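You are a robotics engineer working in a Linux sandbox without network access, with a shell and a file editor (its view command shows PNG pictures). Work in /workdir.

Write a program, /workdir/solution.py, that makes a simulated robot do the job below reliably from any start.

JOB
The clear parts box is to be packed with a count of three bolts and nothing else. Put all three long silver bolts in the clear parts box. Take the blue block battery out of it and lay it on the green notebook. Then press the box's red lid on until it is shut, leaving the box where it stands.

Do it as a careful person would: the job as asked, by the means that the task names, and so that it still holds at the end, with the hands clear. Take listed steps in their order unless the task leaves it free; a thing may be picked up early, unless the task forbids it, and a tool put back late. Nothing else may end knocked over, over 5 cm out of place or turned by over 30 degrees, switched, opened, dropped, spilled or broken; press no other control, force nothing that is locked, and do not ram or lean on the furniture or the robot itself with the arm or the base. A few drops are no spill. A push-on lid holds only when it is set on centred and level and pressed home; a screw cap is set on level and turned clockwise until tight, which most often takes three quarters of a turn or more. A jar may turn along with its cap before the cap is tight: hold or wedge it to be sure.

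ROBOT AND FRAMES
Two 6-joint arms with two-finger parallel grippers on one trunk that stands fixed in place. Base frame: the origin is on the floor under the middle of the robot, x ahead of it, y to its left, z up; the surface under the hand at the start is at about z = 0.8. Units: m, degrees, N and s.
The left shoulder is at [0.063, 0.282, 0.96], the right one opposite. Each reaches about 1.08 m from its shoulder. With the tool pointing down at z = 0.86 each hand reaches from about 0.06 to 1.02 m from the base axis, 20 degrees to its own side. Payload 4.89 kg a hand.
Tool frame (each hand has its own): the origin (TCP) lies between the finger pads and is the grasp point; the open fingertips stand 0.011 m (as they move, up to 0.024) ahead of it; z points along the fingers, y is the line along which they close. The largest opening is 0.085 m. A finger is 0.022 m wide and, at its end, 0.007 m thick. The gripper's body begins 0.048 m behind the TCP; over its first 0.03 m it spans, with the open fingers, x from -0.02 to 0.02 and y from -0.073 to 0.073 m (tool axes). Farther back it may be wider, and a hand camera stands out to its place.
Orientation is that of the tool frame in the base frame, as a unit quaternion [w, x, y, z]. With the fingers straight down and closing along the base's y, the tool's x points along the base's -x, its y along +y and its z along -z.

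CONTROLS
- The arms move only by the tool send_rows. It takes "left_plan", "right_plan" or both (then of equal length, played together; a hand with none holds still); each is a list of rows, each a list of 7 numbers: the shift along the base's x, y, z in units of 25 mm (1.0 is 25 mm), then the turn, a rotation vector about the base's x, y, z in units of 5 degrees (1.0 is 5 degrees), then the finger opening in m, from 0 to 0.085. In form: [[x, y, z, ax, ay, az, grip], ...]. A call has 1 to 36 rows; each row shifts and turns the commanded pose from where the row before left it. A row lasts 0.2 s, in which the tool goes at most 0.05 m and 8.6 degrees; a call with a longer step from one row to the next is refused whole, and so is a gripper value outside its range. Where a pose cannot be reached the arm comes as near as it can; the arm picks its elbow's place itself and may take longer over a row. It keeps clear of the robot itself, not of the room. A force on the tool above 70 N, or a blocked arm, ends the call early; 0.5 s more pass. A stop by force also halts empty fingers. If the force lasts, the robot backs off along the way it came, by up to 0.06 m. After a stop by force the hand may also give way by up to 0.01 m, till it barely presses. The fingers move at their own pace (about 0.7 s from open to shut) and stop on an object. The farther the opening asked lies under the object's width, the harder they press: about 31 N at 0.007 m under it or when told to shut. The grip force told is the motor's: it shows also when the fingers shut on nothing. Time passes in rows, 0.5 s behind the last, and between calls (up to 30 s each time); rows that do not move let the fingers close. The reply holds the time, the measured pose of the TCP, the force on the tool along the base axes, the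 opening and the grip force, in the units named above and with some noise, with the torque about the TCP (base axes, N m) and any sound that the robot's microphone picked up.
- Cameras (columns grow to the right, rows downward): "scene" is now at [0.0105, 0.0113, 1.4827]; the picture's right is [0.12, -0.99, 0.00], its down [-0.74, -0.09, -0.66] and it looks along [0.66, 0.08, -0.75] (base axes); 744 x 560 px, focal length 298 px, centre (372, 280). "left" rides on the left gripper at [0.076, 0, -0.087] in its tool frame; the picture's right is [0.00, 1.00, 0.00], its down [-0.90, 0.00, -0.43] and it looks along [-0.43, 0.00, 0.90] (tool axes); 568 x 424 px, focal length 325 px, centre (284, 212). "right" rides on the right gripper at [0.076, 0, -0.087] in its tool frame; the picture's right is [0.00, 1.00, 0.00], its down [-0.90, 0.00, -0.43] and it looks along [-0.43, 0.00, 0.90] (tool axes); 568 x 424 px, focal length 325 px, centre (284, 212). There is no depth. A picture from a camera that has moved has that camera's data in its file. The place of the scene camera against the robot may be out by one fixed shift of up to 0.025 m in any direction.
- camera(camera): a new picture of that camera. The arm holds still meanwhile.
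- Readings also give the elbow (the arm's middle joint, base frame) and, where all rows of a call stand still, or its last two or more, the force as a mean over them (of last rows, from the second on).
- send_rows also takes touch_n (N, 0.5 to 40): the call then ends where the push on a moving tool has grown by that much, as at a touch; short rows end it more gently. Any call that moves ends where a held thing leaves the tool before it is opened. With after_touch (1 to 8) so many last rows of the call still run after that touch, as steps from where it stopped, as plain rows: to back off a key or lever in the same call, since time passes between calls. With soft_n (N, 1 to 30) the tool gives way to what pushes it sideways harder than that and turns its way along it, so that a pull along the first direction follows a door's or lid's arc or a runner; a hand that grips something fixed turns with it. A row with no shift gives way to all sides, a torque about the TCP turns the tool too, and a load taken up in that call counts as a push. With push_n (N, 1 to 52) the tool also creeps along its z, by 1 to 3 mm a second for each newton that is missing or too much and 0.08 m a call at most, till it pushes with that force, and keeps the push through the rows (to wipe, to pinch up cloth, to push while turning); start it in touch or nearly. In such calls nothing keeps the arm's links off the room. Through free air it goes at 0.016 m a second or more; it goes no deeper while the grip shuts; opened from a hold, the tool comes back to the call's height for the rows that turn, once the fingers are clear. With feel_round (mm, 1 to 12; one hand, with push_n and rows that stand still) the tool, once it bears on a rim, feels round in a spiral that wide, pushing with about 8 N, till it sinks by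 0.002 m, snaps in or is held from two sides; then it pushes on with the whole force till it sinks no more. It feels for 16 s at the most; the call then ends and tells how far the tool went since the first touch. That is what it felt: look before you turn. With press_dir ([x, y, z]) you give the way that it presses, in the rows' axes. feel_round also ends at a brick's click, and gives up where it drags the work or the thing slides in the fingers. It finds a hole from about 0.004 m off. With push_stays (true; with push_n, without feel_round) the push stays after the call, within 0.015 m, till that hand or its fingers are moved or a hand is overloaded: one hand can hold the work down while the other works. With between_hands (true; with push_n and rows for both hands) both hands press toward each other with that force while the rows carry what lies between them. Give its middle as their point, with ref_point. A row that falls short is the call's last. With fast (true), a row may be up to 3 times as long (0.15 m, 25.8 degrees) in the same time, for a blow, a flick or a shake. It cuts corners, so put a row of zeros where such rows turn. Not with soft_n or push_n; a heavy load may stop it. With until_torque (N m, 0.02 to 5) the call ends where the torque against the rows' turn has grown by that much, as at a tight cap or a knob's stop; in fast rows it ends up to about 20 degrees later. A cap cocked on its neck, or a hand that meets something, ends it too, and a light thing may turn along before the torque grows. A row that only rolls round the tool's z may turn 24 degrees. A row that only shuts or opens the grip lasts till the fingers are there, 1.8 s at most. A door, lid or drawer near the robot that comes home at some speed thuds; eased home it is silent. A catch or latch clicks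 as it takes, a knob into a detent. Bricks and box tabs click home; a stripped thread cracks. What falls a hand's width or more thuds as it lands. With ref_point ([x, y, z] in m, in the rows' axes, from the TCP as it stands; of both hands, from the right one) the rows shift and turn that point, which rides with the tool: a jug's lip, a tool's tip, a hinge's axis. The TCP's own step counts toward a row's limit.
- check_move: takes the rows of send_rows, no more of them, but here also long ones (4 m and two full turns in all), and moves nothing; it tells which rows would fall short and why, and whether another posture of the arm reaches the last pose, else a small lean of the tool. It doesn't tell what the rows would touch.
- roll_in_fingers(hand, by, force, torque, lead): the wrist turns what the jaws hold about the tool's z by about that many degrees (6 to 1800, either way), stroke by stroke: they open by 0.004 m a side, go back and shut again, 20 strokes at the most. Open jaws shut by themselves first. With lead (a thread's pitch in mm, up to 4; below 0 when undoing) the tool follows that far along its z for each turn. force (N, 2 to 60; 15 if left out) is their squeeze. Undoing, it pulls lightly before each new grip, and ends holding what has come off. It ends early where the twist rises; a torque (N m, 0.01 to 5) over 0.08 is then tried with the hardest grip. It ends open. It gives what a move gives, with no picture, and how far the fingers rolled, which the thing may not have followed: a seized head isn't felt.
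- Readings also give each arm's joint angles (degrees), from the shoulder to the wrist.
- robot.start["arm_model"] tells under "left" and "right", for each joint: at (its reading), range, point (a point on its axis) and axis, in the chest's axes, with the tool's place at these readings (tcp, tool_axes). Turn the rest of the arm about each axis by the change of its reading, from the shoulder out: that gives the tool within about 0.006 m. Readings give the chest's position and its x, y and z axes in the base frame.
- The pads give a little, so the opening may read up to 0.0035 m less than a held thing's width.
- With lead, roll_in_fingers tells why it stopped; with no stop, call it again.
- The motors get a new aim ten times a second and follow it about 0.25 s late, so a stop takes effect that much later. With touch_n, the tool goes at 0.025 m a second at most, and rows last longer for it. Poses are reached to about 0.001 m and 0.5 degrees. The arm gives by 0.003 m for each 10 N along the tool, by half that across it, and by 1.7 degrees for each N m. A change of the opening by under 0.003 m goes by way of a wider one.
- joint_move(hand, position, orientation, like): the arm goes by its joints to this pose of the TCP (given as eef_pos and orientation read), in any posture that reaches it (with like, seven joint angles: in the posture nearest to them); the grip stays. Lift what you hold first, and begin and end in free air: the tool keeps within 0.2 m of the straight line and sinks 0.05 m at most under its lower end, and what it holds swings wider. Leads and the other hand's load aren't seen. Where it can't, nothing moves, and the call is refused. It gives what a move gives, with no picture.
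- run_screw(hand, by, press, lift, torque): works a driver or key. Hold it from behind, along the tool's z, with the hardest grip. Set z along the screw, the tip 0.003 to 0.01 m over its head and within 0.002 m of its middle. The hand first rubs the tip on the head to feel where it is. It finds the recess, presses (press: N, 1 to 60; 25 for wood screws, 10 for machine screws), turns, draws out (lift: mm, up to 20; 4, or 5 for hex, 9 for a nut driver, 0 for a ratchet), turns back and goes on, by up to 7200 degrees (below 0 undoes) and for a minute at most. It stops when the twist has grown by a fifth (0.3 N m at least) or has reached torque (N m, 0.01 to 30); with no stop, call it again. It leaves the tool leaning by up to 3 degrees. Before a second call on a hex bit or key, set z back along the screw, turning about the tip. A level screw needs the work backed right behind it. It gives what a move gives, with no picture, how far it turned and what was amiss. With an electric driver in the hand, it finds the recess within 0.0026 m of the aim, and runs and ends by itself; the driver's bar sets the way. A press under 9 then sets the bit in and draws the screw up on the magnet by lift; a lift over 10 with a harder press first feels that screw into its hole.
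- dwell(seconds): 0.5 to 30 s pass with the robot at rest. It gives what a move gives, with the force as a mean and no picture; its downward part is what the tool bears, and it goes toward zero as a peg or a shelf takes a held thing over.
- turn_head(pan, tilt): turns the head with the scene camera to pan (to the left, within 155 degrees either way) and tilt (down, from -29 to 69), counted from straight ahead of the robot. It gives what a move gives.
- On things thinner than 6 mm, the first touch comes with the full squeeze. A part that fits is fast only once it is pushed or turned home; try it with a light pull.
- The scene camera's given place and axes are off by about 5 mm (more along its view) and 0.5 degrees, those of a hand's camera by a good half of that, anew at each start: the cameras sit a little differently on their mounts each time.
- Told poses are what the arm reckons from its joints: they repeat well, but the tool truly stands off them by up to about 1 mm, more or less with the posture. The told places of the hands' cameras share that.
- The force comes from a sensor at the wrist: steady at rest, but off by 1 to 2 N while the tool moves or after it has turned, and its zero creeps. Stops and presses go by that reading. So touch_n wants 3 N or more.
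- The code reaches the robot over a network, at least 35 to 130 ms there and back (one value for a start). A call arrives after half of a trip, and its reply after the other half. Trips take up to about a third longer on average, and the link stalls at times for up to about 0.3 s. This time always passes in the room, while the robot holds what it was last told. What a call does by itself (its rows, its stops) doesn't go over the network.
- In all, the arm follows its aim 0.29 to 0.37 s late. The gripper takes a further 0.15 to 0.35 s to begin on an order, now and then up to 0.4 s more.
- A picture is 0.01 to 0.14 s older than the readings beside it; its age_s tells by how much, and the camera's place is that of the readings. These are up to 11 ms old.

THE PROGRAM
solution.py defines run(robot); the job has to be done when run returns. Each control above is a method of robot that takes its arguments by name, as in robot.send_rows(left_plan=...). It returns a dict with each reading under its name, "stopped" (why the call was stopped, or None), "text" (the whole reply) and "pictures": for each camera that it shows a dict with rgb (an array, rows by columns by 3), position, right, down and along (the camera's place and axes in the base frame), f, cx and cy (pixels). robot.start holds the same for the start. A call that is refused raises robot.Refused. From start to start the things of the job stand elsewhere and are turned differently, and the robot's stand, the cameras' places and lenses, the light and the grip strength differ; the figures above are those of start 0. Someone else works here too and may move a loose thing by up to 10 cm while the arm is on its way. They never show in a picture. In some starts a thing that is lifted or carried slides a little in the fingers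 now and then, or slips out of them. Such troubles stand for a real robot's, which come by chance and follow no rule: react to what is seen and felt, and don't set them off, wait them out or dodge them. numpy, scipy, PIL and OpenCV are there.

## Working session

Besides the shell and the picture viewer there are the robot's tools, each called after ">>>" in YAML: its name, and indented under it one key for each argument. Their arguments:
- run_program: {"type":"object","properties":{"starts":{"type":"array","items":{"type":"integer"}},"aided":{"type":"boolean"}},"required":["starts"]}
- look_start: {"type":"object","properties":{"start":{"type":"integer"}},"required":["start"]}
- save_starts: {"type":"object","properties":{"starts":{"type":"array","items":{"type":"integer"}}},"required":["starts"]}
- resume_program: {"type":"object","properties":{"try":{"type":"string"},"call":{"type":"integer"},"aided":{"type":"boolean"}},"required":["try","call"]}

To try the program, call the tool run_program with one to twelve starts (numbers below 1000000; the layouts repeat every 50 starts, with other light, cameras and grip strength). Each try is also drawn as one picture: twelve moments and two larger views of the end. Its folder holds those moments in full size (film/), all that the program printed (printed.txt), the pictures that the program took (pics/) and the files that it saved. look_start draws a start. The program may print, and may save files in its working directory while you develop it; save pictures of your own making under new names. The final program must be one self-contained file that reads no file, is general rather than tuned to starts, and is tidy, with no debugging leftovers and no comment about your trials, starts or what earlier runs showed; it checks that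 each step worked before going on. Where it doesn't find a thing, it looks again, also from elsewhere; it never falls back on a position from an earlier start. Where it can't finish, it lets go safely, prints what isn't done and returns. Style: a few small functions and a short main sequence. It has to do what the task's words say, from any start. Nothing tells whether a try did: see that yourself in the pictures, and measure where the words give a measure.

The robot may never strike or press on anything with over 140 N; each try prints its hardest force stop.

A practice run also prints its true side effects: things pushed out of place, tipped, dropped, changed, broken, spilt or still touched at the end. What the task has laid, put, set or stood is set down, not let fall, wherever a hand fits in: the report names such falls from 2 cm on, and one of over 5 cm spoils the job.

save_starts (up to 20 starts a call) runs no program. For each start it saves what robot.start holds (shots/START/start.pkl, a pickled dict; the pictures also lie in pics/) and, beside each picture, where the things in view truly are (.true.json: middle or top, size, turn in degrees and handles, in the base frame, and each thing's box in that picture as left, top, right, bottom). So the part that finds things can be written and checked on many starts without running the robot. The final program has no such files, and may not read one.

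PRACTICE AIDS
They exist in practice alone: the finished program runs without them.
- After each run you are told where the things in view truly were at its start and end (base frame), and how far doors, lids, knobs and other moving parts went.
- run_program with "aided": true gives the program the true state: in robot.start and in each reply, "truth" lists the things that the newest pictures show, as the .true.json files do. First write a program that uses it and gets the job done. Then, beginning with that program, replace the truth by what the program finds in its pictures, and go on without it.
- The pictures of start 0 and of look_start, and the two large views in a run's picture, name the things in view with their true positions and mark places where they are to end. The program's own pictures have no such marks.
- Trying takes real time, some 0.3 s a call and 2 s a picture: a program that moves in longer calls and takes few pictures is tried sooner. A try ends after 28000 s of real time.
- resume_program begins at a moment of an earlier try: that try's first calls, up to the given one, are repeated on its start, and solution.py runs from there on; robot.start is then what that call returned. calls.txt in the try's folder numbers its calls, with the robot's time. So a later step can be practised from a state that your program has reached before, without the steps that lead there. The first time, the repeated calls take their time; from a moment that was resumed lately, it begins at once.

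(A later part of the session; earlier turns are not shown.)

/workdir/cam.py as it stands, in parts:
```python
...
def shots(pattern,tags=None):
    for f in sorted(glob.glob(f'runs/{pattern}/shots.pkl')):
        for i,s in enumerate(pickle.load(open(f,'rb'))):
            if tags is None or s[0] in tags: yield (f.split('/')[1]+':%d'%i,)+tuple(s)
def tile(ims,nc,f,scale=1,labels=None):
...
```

View /workdir/pics/a.png

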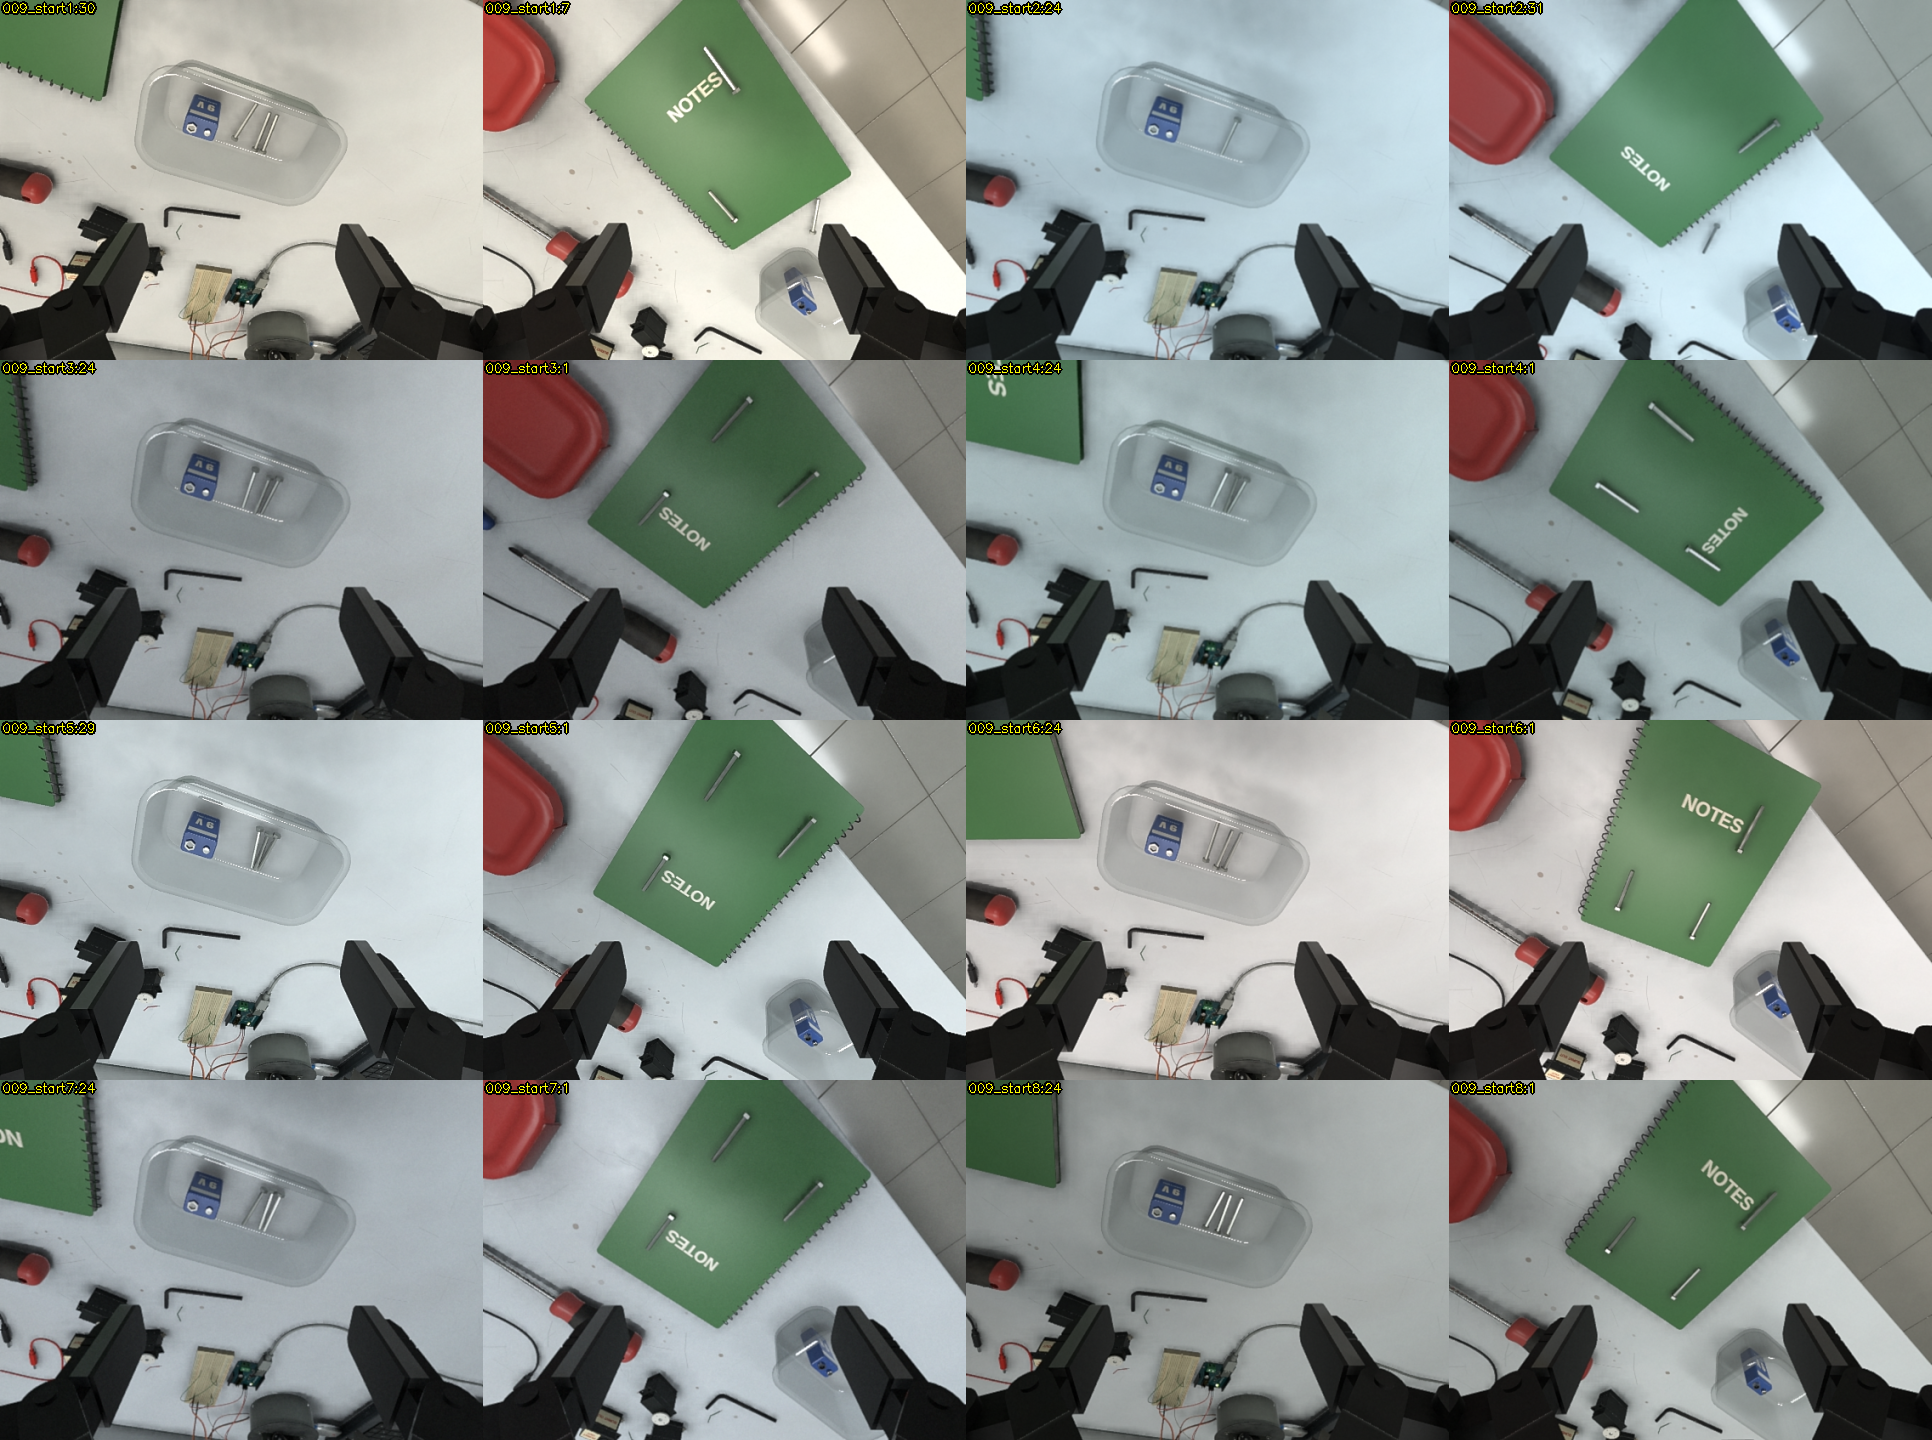

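```bash
cd /workdir; cat > motion.py <<'E'
import cv2
import numpy as np
from numpy.linalg import inv, norm
from scipy.spatial.transform import Rotation


def pose(xyz=(0, 0, 0), yaw=0, pitch=0, roll=0):
    frame = np.eye(4)
    frame[:3, :3] = Rotation.from_euler("ZYX", [yaw, pitch, roll], degrees=True).as_matrix()
    frame[:3, 3] = xyz
    return frame


def tool(xyz, heading=0, lean=0):
    return pose(xyz, heading, 180 - lean)


def raised(frame, by):
    return pose((0, 0, by)) @ frame


def heading_and_tilt(frame):
    turn = Rotation.from_matrix(frame[:3, :3] * [-1, 1, -1])
    heading = (2 * np.degrees(np.arctan2(*turn.as_quat()[2:])) + 200) % 360 - 200
    return np.r_[heading, (turn * Rotation.from_euler("z", -heading, degrees=True)).as_rotvec(degrees=True)]


class Hand:
    def __init__(self, robot, side):
        self.robot, self.side, self.reply = robot, side, robot.start
        self.aim, self.opening, self.mount = self.measured(), 0.085, np.eye(4)

    def measured(self):
        frame = pose(self.reply[self.side + "_eef_pos"])
        frame[:3, :3] = Rotation.from_quat(np.roll(self.reply[self.side + "_orientation"], -1)).as_matrix()
        return frame

    def gap(self):
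        return self.reply[self.side + "_finger_gap"]

    def rows(self, goals, step, turn_step):
        rows = []
        for a, b in zip([self.aim, *goals], goals):
            shift, first, last = b[:3, 3] - a[:3, 3], heading_and_tilt(a), heading_and_tilt(b)
            count = int(max(norm(shift) / step, norm(last - first) / turn_step)) + 1
            way = np.linspace(first, last, count + 1)
            turns = Rotation.from_rotvec(way[:, 1:], degrees=True) * Rotation.from_euler("z", way[:, :1], degrees=True)
            rows += [np.r_[shift / count / 0.025, turn / 5, self.opening].tolist()
                     for turn in (turns[1:] * turns[:-1].inv()).as_rotvec(degrees=True)]
        return rows

    def reaches(self, *goals):
        try:
            return "short" not in self.robot.check_move(**{self.side + "_plan": self.rows(goals, 1, 60)})["text"]
        except self.robot.Refused:
            return False

    def move(self, *goals, opening=None, step=0.035, **options):
        self.opening = self.opening if opening is None else opening
        goals = goals or [self.aim]
        rows = self.rows(goals, step, min(7, 400 * step))
        for first in range(0, len(rows), 36):
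            self.reply = self.robot.send_rows(**{self.side + "_plan": rows[first:first + 36]}, **options)
            if self.reply["stopped"]:
                self.aim = self.measured()
                return False
        self.aim = goals[-1]
        return True
E
cat > e.py <<'E'
import pickle
def log(*a): print(*a,file=open('log.txt','a'))
def near(a,ref,per=180): return (a-ref+per/2)%per-per/2+ref
def run(robot):
    L=Hand(robot,'left'); R=Hand(robot,'right'); shots=[]; T={}
    rng=np.random.default_rng(int(robot.start['left_eef_pos'][0]*1e4))
    def see(tag='',c='left'):
        o=robot.camera(camera=c); m=L.measured()
        if tag: shots.append((tag,o['pictures'][c],o['truth'],m[:3,3],m[:3,:3],L.gap()))
        for t in o['truth']: T[t['name']]=t
        return o['truth']
    def view(p,z,h,hd,tag,lean=-15):
        g=tool([p[0],p[1],z+h],hd,lean)@pose((-0.076,0,0.087))
        if L.reaches(g):
            L.move(g,opening=0.085); return see(tag)
        log('unreachable',tag,hd,h)
    try:
        see(c='scene')
        R.move(tool([0.35,-0.55,1.1]))
        lid,box,nb=T['lid']['centre'],T['clear parts box']['centre'],T['notebook']['centre']
        for hd,h in((-135,0.17),(-45,0.24),(45,0.22),(110,0.16)): view(lid,0.825,h,hd,'lid')
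        B=[t for t in view(nb,0.813,0.27,110,'nb') if t['name']=='long bolt']
        for hd,h in((135,0.2),(100,0.2),(135,0.15)): view(box,0.86,h,hd,'box')
        view(T['block battery']['centre'],0.86,0.16,135,'bat')
        view(np.array(box)+[-0.09,0.09,0],0.86,0.16,-45,'bat',15)
        u=np.array([1,1,0])/2**.5; v=np.array([-1,1,0])/2**.5
        for b,spot,lean in zip(B,[box-u*0.13-v*0.08,lid+u*0.02+v*0.075,lid-u*0.13],(0,-15,-28)):
            g=tool(b['centre'][:2]+[0.813],near(b['yaw'],45),lean)@pose((0.008 if lean else 0,0,-0.024))
            L.move(raised(g,0.06)); see('bolt'); L.move(raised(g,0.015),opening=0.025); see('boltlow')
            L.move(raised(g,-0.005),step=0.002,touch_n=3); L.move(opening=0); L.move(raised(g,0.06)); log('lean',lean,L.gap())
            g=tool([*spot[:2],0.826],rng.uniform(-90,90))
            if not L.reaches(raised(g,0.07)): g=tool([*(lid+u*0.115-v*0.07)[:2],0.826],rng.uniform(-90,90))
            L.move(raised(g,0.07)); L.move(g,step=0.005,touch_n=3); L.move(opening=0.025); L.move(raised(g,0.015)); see('boltlow');L.move(raised(g,0.07))
            view(g[:3,3],0.8,0.19,rng.uniform(45,120),'tbolt'); view(g[:3,3]+rng.uniform(-.06,.02,3),0.8,0.27,rng.uniform(60,120),'tbolt')
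        see(c='scene'); view(lid,0.825,0.22,-135,'lid')
        G=tool((-0.0935,0,0.025),180)
        g=pose(T['lid']['centre'][:2]+[0.8],near(T['lid']['yaw'],45))@G
        L.move(raised(g,0.07),opening=0.065); see('lidpre'); L.move(raised(g,0.03)); see('lidpre')
        g=pose(T['lid']['centre'][:2]+[0.8],near(T['lid']['yaw'],45))@G
        L.move(raised(g,0.03),g,step=0.004,touch_n=3); see('lidpre'); L.move(opening=0.056); L.move(opening=0); see('lidheld')
        L.move(raised(g,0.1),step=0.02); see('lidheld'); log('gap',L.gap())
        G=tool((-0.095,0,0.025),180)
        for dx,dy,dyaw in((0,0,0),(2,2,0),(-2,-2,0),(2,-2,1),(-2,2,-1),(0,0,2)):
            if L.gap()<0.04: break
            b=T['clear parts box']
            S=pose(b['centre'][:2]+[0.8605],near(b['yaw'],45))@pose((dx/1000,dy/1000,0),dyaw)
            def at(x,y,z,pitch=0,roll=0): return S@pose(np.array([x,y,z])/1000,0,-pitch,roll)@G
            L.move(at(0,0,35),step=0.025); see('lidheld'); L.move(at(-3.5,0,10,2.7))
            ok1=L.move(at(-3.5,0,0,2.7),at(2.5,0,0,2.7),at(1.8,0,0,2.7),at(1.8,0,-4),step=0.001,touch_n=4)
            z1=L.measured()[2,3]
            ok2=ok1 and L.move(at(1.8,-3,-4,0,4),at(1.8,-3,-10,0,4),at(1.8,3.2,-10,0,4),at(1.8,2.5,-10,0,4),at(1.8,1.8,-14),at(1.8,1.8,-17),step=0.001,touch_n=4)
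            z2=L.measured()[2,3]; see('lidheld')
            L.move(raised(L.aim,0.05),step=0.005); see(c='scene')
            log((dx,dy,dyaw),ok1,ok2,z1,z2,b['centre'],b['yaw'],'->',T['clear parts box']['centre'],T['clear parts box']['yaw'],T['lid']['tilt'],L.gap())
    finally:
        pickle.dump(shots,open('shots.pkl','wb'))
E
cat motion.py e.py > solution.py
```

```text
(no output)
```

>>> run_program:
  starts: [3,4,5,6]
  aided: true

```text
start 3: the program ran to its end; ended at 225 s after 152 calls; force stops 0; side effects: tub/cap is still touched; picture: runs/010_start3/film.png
truly, at the start (base frame, m): long bolt middle [0.712, 0.001, 0.817], turned 136.0 degrees; clear parts box middle [0.976, 0.156, 0.83], turned -135.0 degrees; long bolt middle [0.784, -0.069, 0.817], turned 136.0 degrees; long bolt middle [0.768, 0.058, 0.817], turned 136.0 degrees; block battery middle [0.951, 0.131, 0.828], turned -135.0 degrees; notebook middle [0.777, -0.006, 0.806], turned -134.0 degrees; hand brush middle [0.568, -0.133, 0.818], turned -132.0 degrees; lid middle [0.689, -0.18, 0.818], turned -135.0 degrees; pliers middle [0.744, -0.291, 0.808], turned -143.0 degrees
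truly, at the end (base frame, m): clear parts box middle [0.972, 0.163, 0.83], turned -137.0 degrees; long bolt middle [0.76, 0.048, 0.816], turned 137.0 degrees; block battery middle [0.947, 0.139, 0.828], turned -137.0 degrees; notebook middle [0.77, -0.012, 0.806], turned -134.0 degrees; lid middle [0.96, 0.161, 0.927], turned -135.0 degrees; spare servo middle [1.032, -0.049, 0.821], turned -150.0 degrees; cross screwdriver middle [0.894, -0.145, 0.815], turned -131.0 degrees; spare servo middle [1.11, -0.049, 0.821], turned -110.0 degrees; burnt out servo middle [1.085, -0.131, 0.82], turned -127.0 degrees; controller board middle [1.262, 0.034, 0.807], turned -133.0 degrees; breadboard middle [1.246, -0.031, 0.804], turned -129.0 degrees; pliers middle [0.744, -0.291, 0.808], turned -143.0 degrees; black fan lead middle [0.907, -0.333, 0.802]
truly, parts that move: top tool cabinet drawer slides from 0 (shut) to 315 (open) mm: 0 at the start, 0 to 0 on the way, 0 at the end; second tool cabinet drawer slides from 0 (shut) to 315 (open) mm: 0 at the start, 0 to 0 on the way, 0 at the end; fan rotor turns from 0 (shut) to 360 (open) degrees: 0 at the start, 0 to 0 on the way, 0 at the end

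start 4: the program ran to its end; ended at 150 s after 114 calls; force stops 0; side effects: none; picture: runs/010_start4/film.png
truly, at the start (base frame, m): long bolt middle [0.753, -0.072, 0.817], turned -129.0 degrees; clear parts box middle [0.94, 0.12, 0.83], turned -135.0 degrees; long bolt middle [0.815, 0.006, 0.817], turned -129.0 degrees; long bolt middle [0.69, -0.022, 0.817], turned -129.0 degrees; block battery middle [0.916, 0.096, 0.828], turned -135.0 degrees; notebook middle [0.754, -0.007, 0.806], turned -39.0 degrees; hand brush middle [0.533, -0.169, 0.818], turned -132.0 degrees; lid middle [0.654, -0.216, 0.818], turned -135.0 degrees; pliers middle [0.709, -0.327, 0.808], turned -143.0 degrees
truly, at the end (base frame, m): clear parts box middle [0.94, 0.12, 0.83], turned -135.0 degrees; long bolt middle [0.766, 0.076, 0.816], turned -115.0 degrees; long bolt middle [0.567, -0.316, 0.803], turned 123.0 degrees; block battery middle [0.916, 0.096, 0.828], turned -135.0 degrees; notebook middle [0.753, -0.004, 0.806], turned -39.0 degrees; lid middle [0.95, 0.127, 0.872], turned -120.0 degrees; hex key middle [1.05, 0.018, 0.802], turned -125.0 degrees; spare servo middle [0.997, -0.085, 0.821], turned -150.0 degrees; cross screwdriver middle [0.859, -0.18, 0.815], turned -131.0 degrees; spare servo middle [1.075, -0.085, 0.821], turned -110.0 degrees; burnt out servo middle [1.05, -0.166, 0.82], turned -127.0 degrees; controller board middle [1.227, -0.001, 0.807], turned -133.0 degrees; breadboard middle [1.21, -0.067, 0.804], turned -129.0 degrees; pliers middle [0.709, -0.327, 0.808], turned -143.0 degrees; black fan lead middle [0.872, -0.369, 0.802]; red fan lead middle [1.004, -0.348, 0.802]
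truly, parts that move: top tool cabinet drawer slides from 0 (shut) to 315 (open) mm: 0 at the start, 0 to 0 on the way, 0 at the end; second tool cabinet drawer slides from 0 (shut) to 315 (open) mm: 0 at the start, 0 to 0 on the way, 0 at the end; fan rotor turns from 0 (shut) to 360 (open) degrees: 0 at the start, 0 to 0 on the way, 0 at the end

start 5: the program ran to its end; ended at 253 s after 157 calls; force stops 0; side effects: tub/cap is still touched; picture: runs/010_start5/film.png
truly, at the start (base frame, m): long bolt middle [0.587, -0.001, 0.817], turned 143.0 degrees; clear parts box middle [0.87, 0.12, 0.83], turned -135.0 degrees; long bolt middle [0.667, -0.061, 0.817], turned 143.0 degrees; long bolt middle [0.635, 0.063, 0.817], turned 143.0 degrees; block battery middle [0.845, 0.095, 0.828], turned -135.0 degrees; notebook middle [0.652, 0.0, 0.806], turned -127.0 degrees; lid middle [0.583, -0.216, 0.818], turned -135.0 degrees; hand brush middle [0.462, -0.169, 0.818], turned -132.0 degrees; pliers middle [0.638, -0.327, 0.808], turned -143.0 degrees
truly, at the end (base frame, m): long bolt middle [0.833, -0.029, 0.803], turned -174.0 degrees; clear parts box middle [0.867, 0.132, 0.83], turned -136.0 degrees; long bolt middle [0.547, -0.156, 0.803], turned 107.0 degrees; long bolt middle [0.437, -0.335, 0.803], turned -126.0 degrees; block battery middle [0.842, 0.107, 0.828], turned -136.0 degrees; notebook middle [0.652, 0.0, 0.806], turned -127.0 degrees; lid middle [0.866, 0.129, 0.925], turned -134.0 degrees; hex key middle [0.979, 0.018, 0.802], turned -125.0 degrees; spare servo middle [0.926, -0.085, 0.821], turned -150.0 degrees; cross screwdriver middle [0.788, -0.18, 0.815], turned -131.0 degrees; spare servo middle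 [1.004, -0.085, 0.821], turned -110.0 degrees; burnt out servo middle [0.979, -0.166, 0.82], turned -127.0 degrees; black banana plug middle [0.916, -0.259, 0.804], turned -135.0 degrees; controller board middle [1.156, -0.001, 0.807], turned -133.0 degrees; breadboard middle [1.14, -0.067, 0.804], turned -129.0 degrees; insulating tape middle [0.643, -0.502, 0.809], turned -135.0 degrees
truly, parts that move: top tool cabinet drawer slides from 0 (shut) to 315 (open) mm: 0 at the start, 0 to 0 on the way, 0 at the end; second tool cabinet drawer slides from 0 (shut) to 315 (open) mm: 0 at the start, 0 to 0 on the way, 0 at the end; fan rotor turns from 0 (shut) to 360 (open) degrees: 0 at the start, 0 to 0 on the way, 0 at the end

start 6: the program ran to its end; ended at 129 s after 105 calls; force stops 0; side effects: none; picture: runs/010_start6/film.png
truly, at the start (base frame, m): clear parts box middle [0.905, 0.156, 0.83], turned -135.0 degrees; long bolt middle [0.701, 0.089, 0.817], turned -25.0 degrees; long bolt middle [0.758, -0.025, 0.817], turned -25.0 degrees; block battery middle [0.88, 0.131, 0.828], turned -135.0 degrees; notebook middle [0.728, 0.033, 0.806], turned 65.0 degrees; lid middle [0.619, -0.18, 0.818], turned -135.0 degrees; hand brush middle [0.498, -0.133, 0.818], turned -132.0 degrees; pliers middle [0.673, -0.291, 0.808], turned -143.0 degrees; cross screwdriver middle [0.824, -0.145, 0.815], turned -131.0 degrees
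truly, at the end (base frame, m): clear parts box middle [0.905, 0.156, 0.83], turned -135.0 degrees; notebook middle [0.728, 0.032, 0.806], turned 65.0 degrees; hand brush middle [0.498, -0.133, 0.818], turned -132.0 degrees; lid middle [0.619, -0.18, 0.818], turned -135.0 degrees; pliers middle [0.673, -0.291, 0.808], turned -143.0 degrees; insulating tape middle [0.679, -0.467, 0.809], turned -135.0 degrees; black fan lead middle [0.836, -0.333, 0.802]; cross screwdriver middle [0.824, -0.145, 0.815], turned -131.0 degrees; top tool cabinet drawer middle [0.635, -0.14, 0.537], slid to 0.0 (shut 0.0, open 0.315)
truly, parts that move: top tool cabinet drawer slides from 0 (shut) to 315 (open) mm: 0 at the start, 0 to 0 on the way, 0 at the end; fan rotor turns from 0 (shut) to 360 (open) degrees: 0 at the start, 0 to 0 on the way, 0 at the end; second tool cabinet drawer slides from 0 (shut) to 315 (open) mm: 0 at the start, 0 to 0 on the way, 0 at the end
```

```bash
cd /workdir; tail -n 30 runs/010*/log.txt; python3 - <<'E'
from cam import *
S=list(shots('010_start5'))
S=[S[i] for i in (0,3,5,7,9,11,13,14,18,23,26,29)]
tile([s[2]['rgb'] for s in S],4,'pics/a.png',0.75,[s[0]+s[1] for s in S])
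E
```

```text
==> runs/010_start3/log.txt <==
unreachable lid -45 0.24
unreachable box 100 0.2
lean 0 0.0
lean -15 0.0
lean -28 0.0
gap 0.0499
(0, 0, 0) True True 0.8833 0.8693 [0.976, 0.156, 0.83] -135.0 -> [0.972, 0.159, 0.83] -135.0 3 0.0499
(2, 2, 0) True False 0.8811 0.8726 [0.972, 0.159, 0.83] -135.0 -> [0.972, 0.159, 0.83] -135.0 3 0.0499
(-2, -2, 0) True False 0.8814 0.875 [0.972, 0.159, 0.83] -135.0 -> [0.972, 0.16, 0.83] -135.0 5 0.0499
(2, -2, 1) True False 0.8762 0.8746 [0.972, 0.16, 0.83] -135.0 -> [0.973, 0.16, 0.83] -135.0 5 0.0499
(-2, 2, -1) False False 0.8622 0.8622 [0.973, 0.16, 0.83] -135.0 -> [0.973, 0.162, 0.83] -136.0 15 0.0505
(0, 0, 2) True False 0.8769 0.8661 [0.973, 0.162, 0.83] -136.0 -> [0.972, 0.163, 0.83] -137.0 13 0.0505

==> runs/010_start4/log.txt <==
unreachable lid -45 0.24
lean 0 0.0035
lean -15 0.0
lean -28 0.0035
gap 0.05
(0, 0, 0) True True 0.8801 0.8664 [0.94, 0.12, 0.83] -135.0 -> [0.94, 0.12, 0.83] -135.0 6 0.0

==> runs/010_start5/log.txt <==
unreachable lid -45 0.24
lean 0 0.0041
lean -15 0.0036
lean -28 0.0036
gap 0.05
(0, 0, 0) True True 0.8835 0.87 [0.87, 0.12, 0.83] -135.0 -> [0.868, 0.121, 0.83] -135.0 0 0.05
(2, 2, 0) True True 0.882 0.8686 [0.868, 0.121, 0.83] -135.0 -> [0.866, 0.125, 0.83] -135.0 0 0.05
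(-2, -2, 0) True True 0.8816 0.8679 [0.866, 0.125, 0.83] -135.0 -> [0.865, 0.126, 0.83] -135.0 6 0.05
(2, -2, 1) True True 0.88 0.8665 [0.865, 0.126, 0.83] -135.0 -> [0.866, 0.128, 0.83] -135.0 6 0.05
(-2, 2, -1) True False 0.8786 0.875 [0.866, 0.128, 0.83] -135.0 -> [0.866, 0.128, 0.83] -135.0 7 0.05
(0, 0, 2) True False 0.8791 0.874 [0.866, 0.128, 0.83] -135.0 -> [0.867, 0.132, 0.83] -136.0 7 0.05

==> runs/010_start6/log.txt <==
unreachable lid -45 0.24
lean 0 0.0036
lean -15 0.0036
lean -28 0.0
gap 0.0
```

View /workdir/pics/a.png

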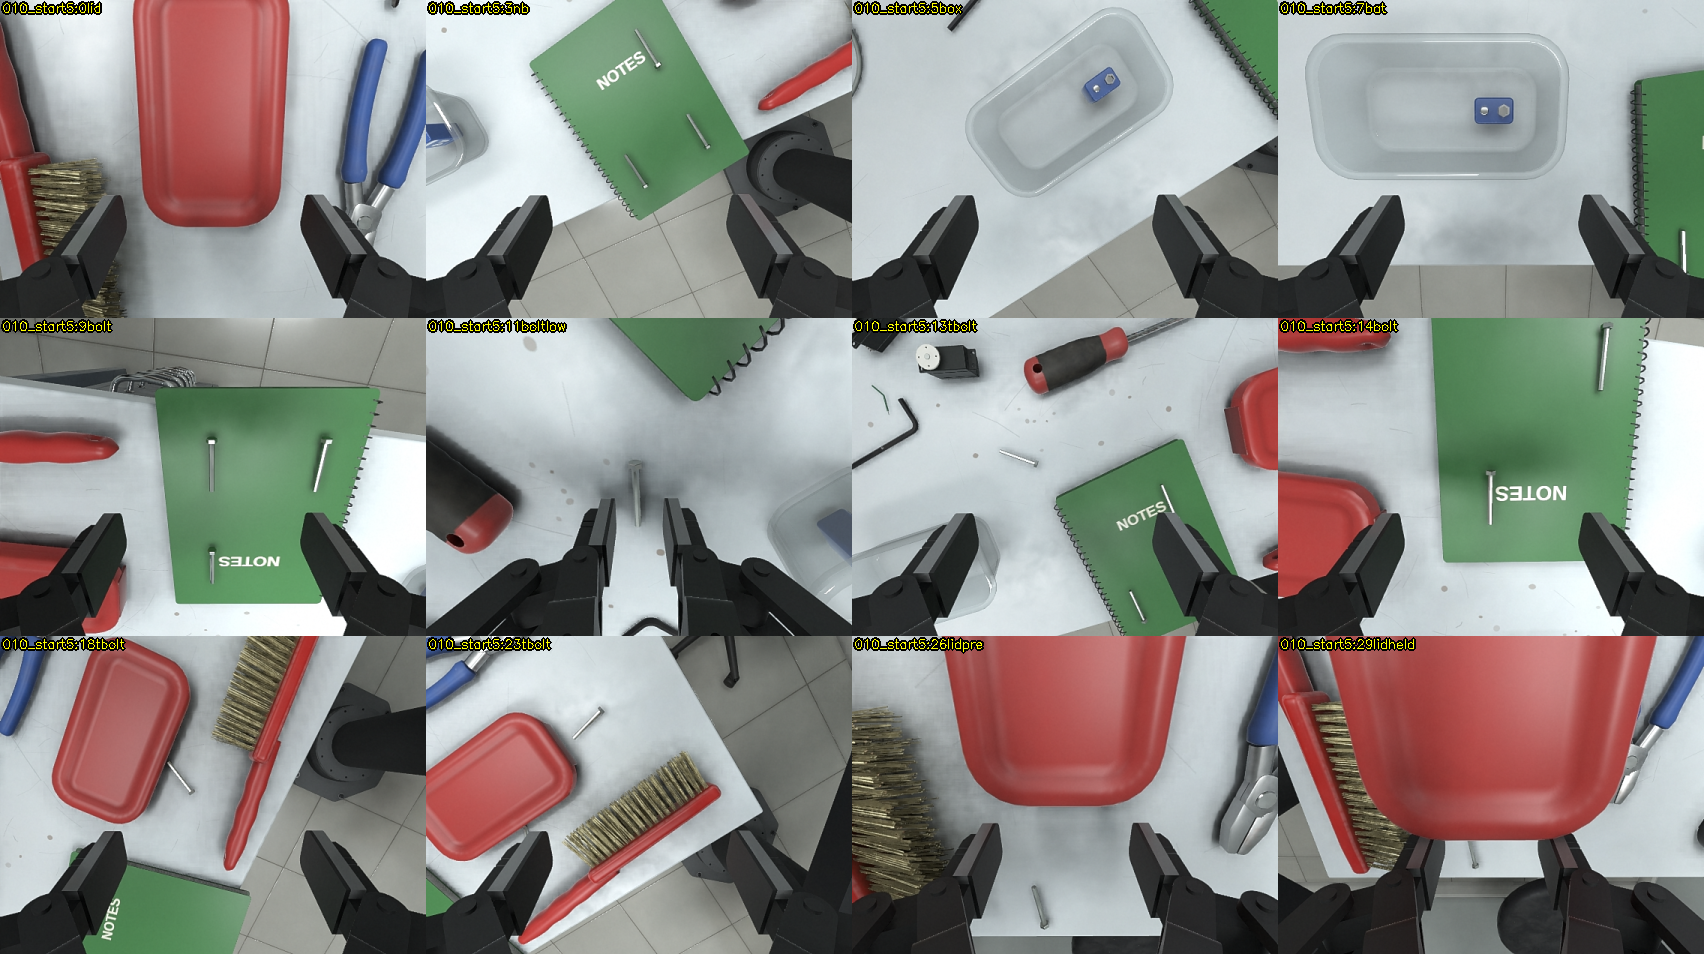

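```bash
cd /workdir; python3 - <<'E'
from cam import *
from scipy.spatial.transform import Rotation as Ro
np.set_printoptions(suppress=True,precision=1)
for r in (3,4,5,6):
  for n,tag,pic,tr,p,R,gap in shots(f'010_start{r}',('bolt','lidpre','lidheld')):
    nm='long bolt' if tag=='bolt' else 'lid'
    ts=[t for t in tr if t['name']==nm]
    if not ts or int(n.split(':')[1])>32: continue
    t=min(ts,key=lambda t:np.linalg.norm(t['centre']-p))
    if r in(3,6) or tag=='lidheld': print(n[4:],tag,p*1000,R.T@(t['centre']-p)*1000,Ro.from_matrix(R*[-1,1,-1]).as_euler('ZYX',degrees=True),t['yaw'],t['tilt'],gap)
E
cat > e.py <<'E'
def run(robot):
    np.set_printoptions(suppress=True,precision=2)
    L=Hand(robot,'left')
    def go(*g,**k):
        ok=L.move(*g,**k); m=L.measured(); print(ok,(m-L.aim)[:3,3]*1000,heading_and_tilt(m)-heading_and_tilt(L.aim),k)
    a=tool([0.6,0.2,1.0])
    go(a); go(a); go(raised(a,-0.02),step=0.001); go(a); go(raised(a,-0.02),step=0.001,touch_n=4); go(a);go(raised(a,-0.02),step=0.0013,touch_n=4); go(a,step=0.005)
    go(opening=0); go(opening=0.085)
    for k in range(2):
        go(tool([0.7,0.1,1.0],135,-15)); go(tool([0.6,0.0,0.95],-135,-15)); go(a)
    print(L.reaches(tool([1.3,0,1]))); go(a)
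    print(L.reaches(tool([.7,0,1]))); go(a)
    go(tool([0.905,0.09,0.9],-135)); go(a)
E
cat motion.py e.py > solution.py
```

```text
start3:8 bolt [713.    2.8 896.3] [-0.5 -2.2 79.3] [-44.3  -0.1   0.1] 136.0 0 0.0853
start3:13 bolt [762.6 -44.  858.2] [-41.3  10.2  32.4] [-57.9  14.2  -4.5] 136.0 30 0.0853
start3:18 bolt [759.5  46.4 902.1] [-37.4   2.7  77.9] [-34.   24.8   3.7] 134.0 30 0.0853
start3:24 lidpre [ 623.3 -245.3  896.5] [92.4  0.8 78.7] [-134.7    0.1   -0.1] -135.0 0 0.0651
start3:25 lidpre [ 623.3 -245.3  856.2] [92.6  0.8 38.3] [-134.7    0.    -0.1] -135.0 0 0.0651
start3:26 lidpre [ 623.6 -245.4  825.5] [92.5  0.5  7.6] [-134.7    0.    -0.1] -135.0 0 0.0651
start3:27 lidheld [ 623.6 -245.4  825.7] [92.5  0.5  7.8] [-134.7    0.    -0.1] -135.0 0 0.0499
start3:28 lidheld [ 623.6 -245.4  925.5] [92.5  0.5  7.6] [-134.7    0.    -0.1] -135.0 0 0.0499
start3:29 lidheld [892.   71.8 921.5] [92.8  1.   7.7] [-134.7    0.1    0. ] -135.0 0 0.0499
start3:30 lidheld [887.4  76.1 869.3] [92.3  0.7  3.1] [-134.8    0.5    1.5] -135.0 4 0.0499
start3:31 lidheld [883.7  79.4 919.5] [91.8  0.5  2.7] [-135.     0.1    1.5] -135.0 3 0.0499
start3:32 lidheld [883.7  81.5 872.6] [91.8  0.6  3.4] [-135.     0.5    0.9] -135.0 4 0.0499
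start4:28 lidheld [ 586.2 -283.   825.1] [96.  -0.5  7.3] [-135.2    0.1    0. ] -135.0 0 0.05
start4:29 lidheld [ 586.5 -282.9  924.6] [95.7 -0.7  6.8] [-135.2    0.1    0. ] -135.0 0 0.05
start4:30 lidheld [870.4  51.6 921. ] [96.1 -1.1  7.2] [-135.3    0.1    0. ] -135.0 0 0.05
start4:31 lidheld [872.3  56.6 866.4] [104.7   5.7  -5.5] [-134.7    0.    -0.1] -120.0 6 0.0
start5:28 lidheld [ 516.9 -284.2  825.6] [95.7 -0.7  7.5] [-135.    -0.     0.1] -135.0 0 0.05
start5:29 lidheld [ 516.4 -284.1  925.6] [96.  -0.3  7.4] [-135.    -0.1   -0. ] -135.0 0 0.05
start5:30 lidheld [800.4  50.7 922.6] [96.1 -0.4  7.2] [-135.    -0.3    0. ] -135.0 0 0.05
start5:31 lidheld [801.1  52.9 870. ] [95.5 -0.6  7.1] [-134.9    0.1   -0.2] -135.0 0 0.05
start5:32 lidheld [798.8  55.1 920.8] [95.5 -0.2  6.9] [-134.9    0.1   -0.2] -135.0 0 0.05
start6:9 bolt [793.2  46.8 898.8] [ 1.1 -0.6 81.8] [-25.1   0.    0.2] -25.0 0 0.0852
start6:14 bolt [698.7  88.7 899.1] [-23.4  -0.8  79.8] [-25.   15.   -0.1] -25.0 30 0.0852
start6:19 bolt [726.8 -37.3 908.9] [-60.4   2.3  77.3] [-1.8 20.4  6. ] -25.0 30 0.0848
start6:25 lidpre [ 516.9 -255.1  908.8] [116.9  71.1  74.8] [-112.9   -5.3   -4.6] -135.0 0 0.0652
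start6:26 lidpre [ 517.4 -255.4  868. ] [113.2  67.3  34.1] [-112.9   -5.4   -4.7] -135.0 0 0.0652
start6:27 lidpre [ 517.4 -255.3  837.7] [110.3  64.8   4. ] [-112.9   -5.5   -4.6] -135.0 0 0.0652
start6:28 lidheld [ 516.4 -255.1  837.7] [110.5  65.8   3.9] [-112.9   -5.5   -4.6] -135.0 0 0.0
start6:29 lidheld [ 516.6 -255.5  937.5] [120.3  73.4 102.9] [-112.9   -5.5   -4.6] -135.0 0 0.0
```

>>> run_program:
  starts: [3]
  aided: true

```text
start 3: the program ran to its end; ended at 72 s after 24 calls; force stops 0; side effects: none; picture: runs/011_start3/film.png
truly, at the start (base frame, m): long bolt middle [0.712, 0.001, 0.817], turned 136.0 degrees; clear parts box middle [0.976, 0.156, 0.83], turned -135.0 degrees; long bolt middle [0.784, -0.069, 0.817], turned 136.0 degrees; long bolt middle [0.768, 0.058, 0.817], turned 136.0 degrees; block battery middle [0.951, 0.131, 0.828], turned -135.0 degrees; notebook middle [0.777, -0.006, 0.806], turned -134.0 degrees; hand brush middle [0.568, -0.133, 0.818], turned -132.0 degrees; lid middle [0.689, -0.18, 0.818], turned -135.0 degrees; pliers middle [0.744, -0.291, 0.808], turned -143.0 degrees
truly, at the end (base frame, m): long bolt middle [0.712, 0.001, 0.817], turned 136.0 degrees; clear parts box middle [0.976, 0.156, 0.83], turned -135.0 degrees; long bolt middle [0.784, -0.069, 0.817], turned 136.0 degrees; long bolt middle [0.768, 0.058, 0.817], turned 136.0 degrees; block battery middle [0.951, 0.131, 0.828], turned -135.0 degrees; notebook middle [0.777, -0.006, 0.806], turned -134.0 degrees; hand brush middle [0.568, -0.133, 0.818], turned -132.0 degrees; lid middle [0.689, -0.18, 0.818], turned -135.0 degrees; pliers middle [0.744, -0.291, 0.808], turned -143.0 degrees
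truly, parts that move: top tool cabinet drawer slides from 0 (shut) to 315 (open) mm: 0 at the start, 0 to 0 on the way, 0 at the end
True [-0.2 -0.3 -0.6] [0.   0.11 0.   0.  ] {}
True [-0.1  0.  -0.3] [0. 0. 0. 0.] {}
True [ 0.   0.  -1.3] [0. 0. 0. 0.] {'step': 0.001}
True [-0.4 -0.1 -1.1] [0. 0. 0. 0.] {}
True [ 0.3 -0.2 -2.5] [0. 0. 0. 0.] {'step': 0.001, 'touch_n': 4}
True [ 0.  -0.3 -2.2] [0. 0. 0. 0.] {}
True [ 0.1 -0.3 -3.4] [0. 0. 0. 0.] {'step': 0.0013, 'touch_n': 4}
True [-0.1  0.  -3.1] [0. 0. 0. 0.] {'step': 0.005}
True [ 0.   0.  -3.1] [0. 0. 0. 0.] {'opening': 0}
True [ 0.   0.  -3.1] [0. 0. 0. 0.] {'opening': 0.085}
True [-0.3  0.  -3.1] [ 0.15  0.13  0.   -0.  ] {}
True [-1.5 -1.3 -3.3] [-0.15  0.06 -0.17 -0.  ] {}
True [-2.  -1.2 -4.1] [ 0.11 -0.    0.11 -0.  ] {}
True [-1.2 -1.8 -4. ] [-0.06  0.02  0.07  0.  ] {}
True [-3.2 -3.  -4.2] [ 0.06  0.03 -0.03 -0.  ] {}
True [-2.7 -2.9 -4. ] [ 0.34 -0.34 -0.12  0.  ] {}
False
True [-2.8 -3.2 -4.1] [ 0.11 -0.23 -0.   -0.  ] {}
True
True [-2.8 -3.2 -4.1] [ 0.11 -0.23 -0.   -0.  ] {}
True [-1.9 -3.3 -4.8] [0.03 0.32 0.13 0.  ] {}
True [-2.8 -2.9 -4.8] [ 0.   -0.34  0.    0.  ] {}
```

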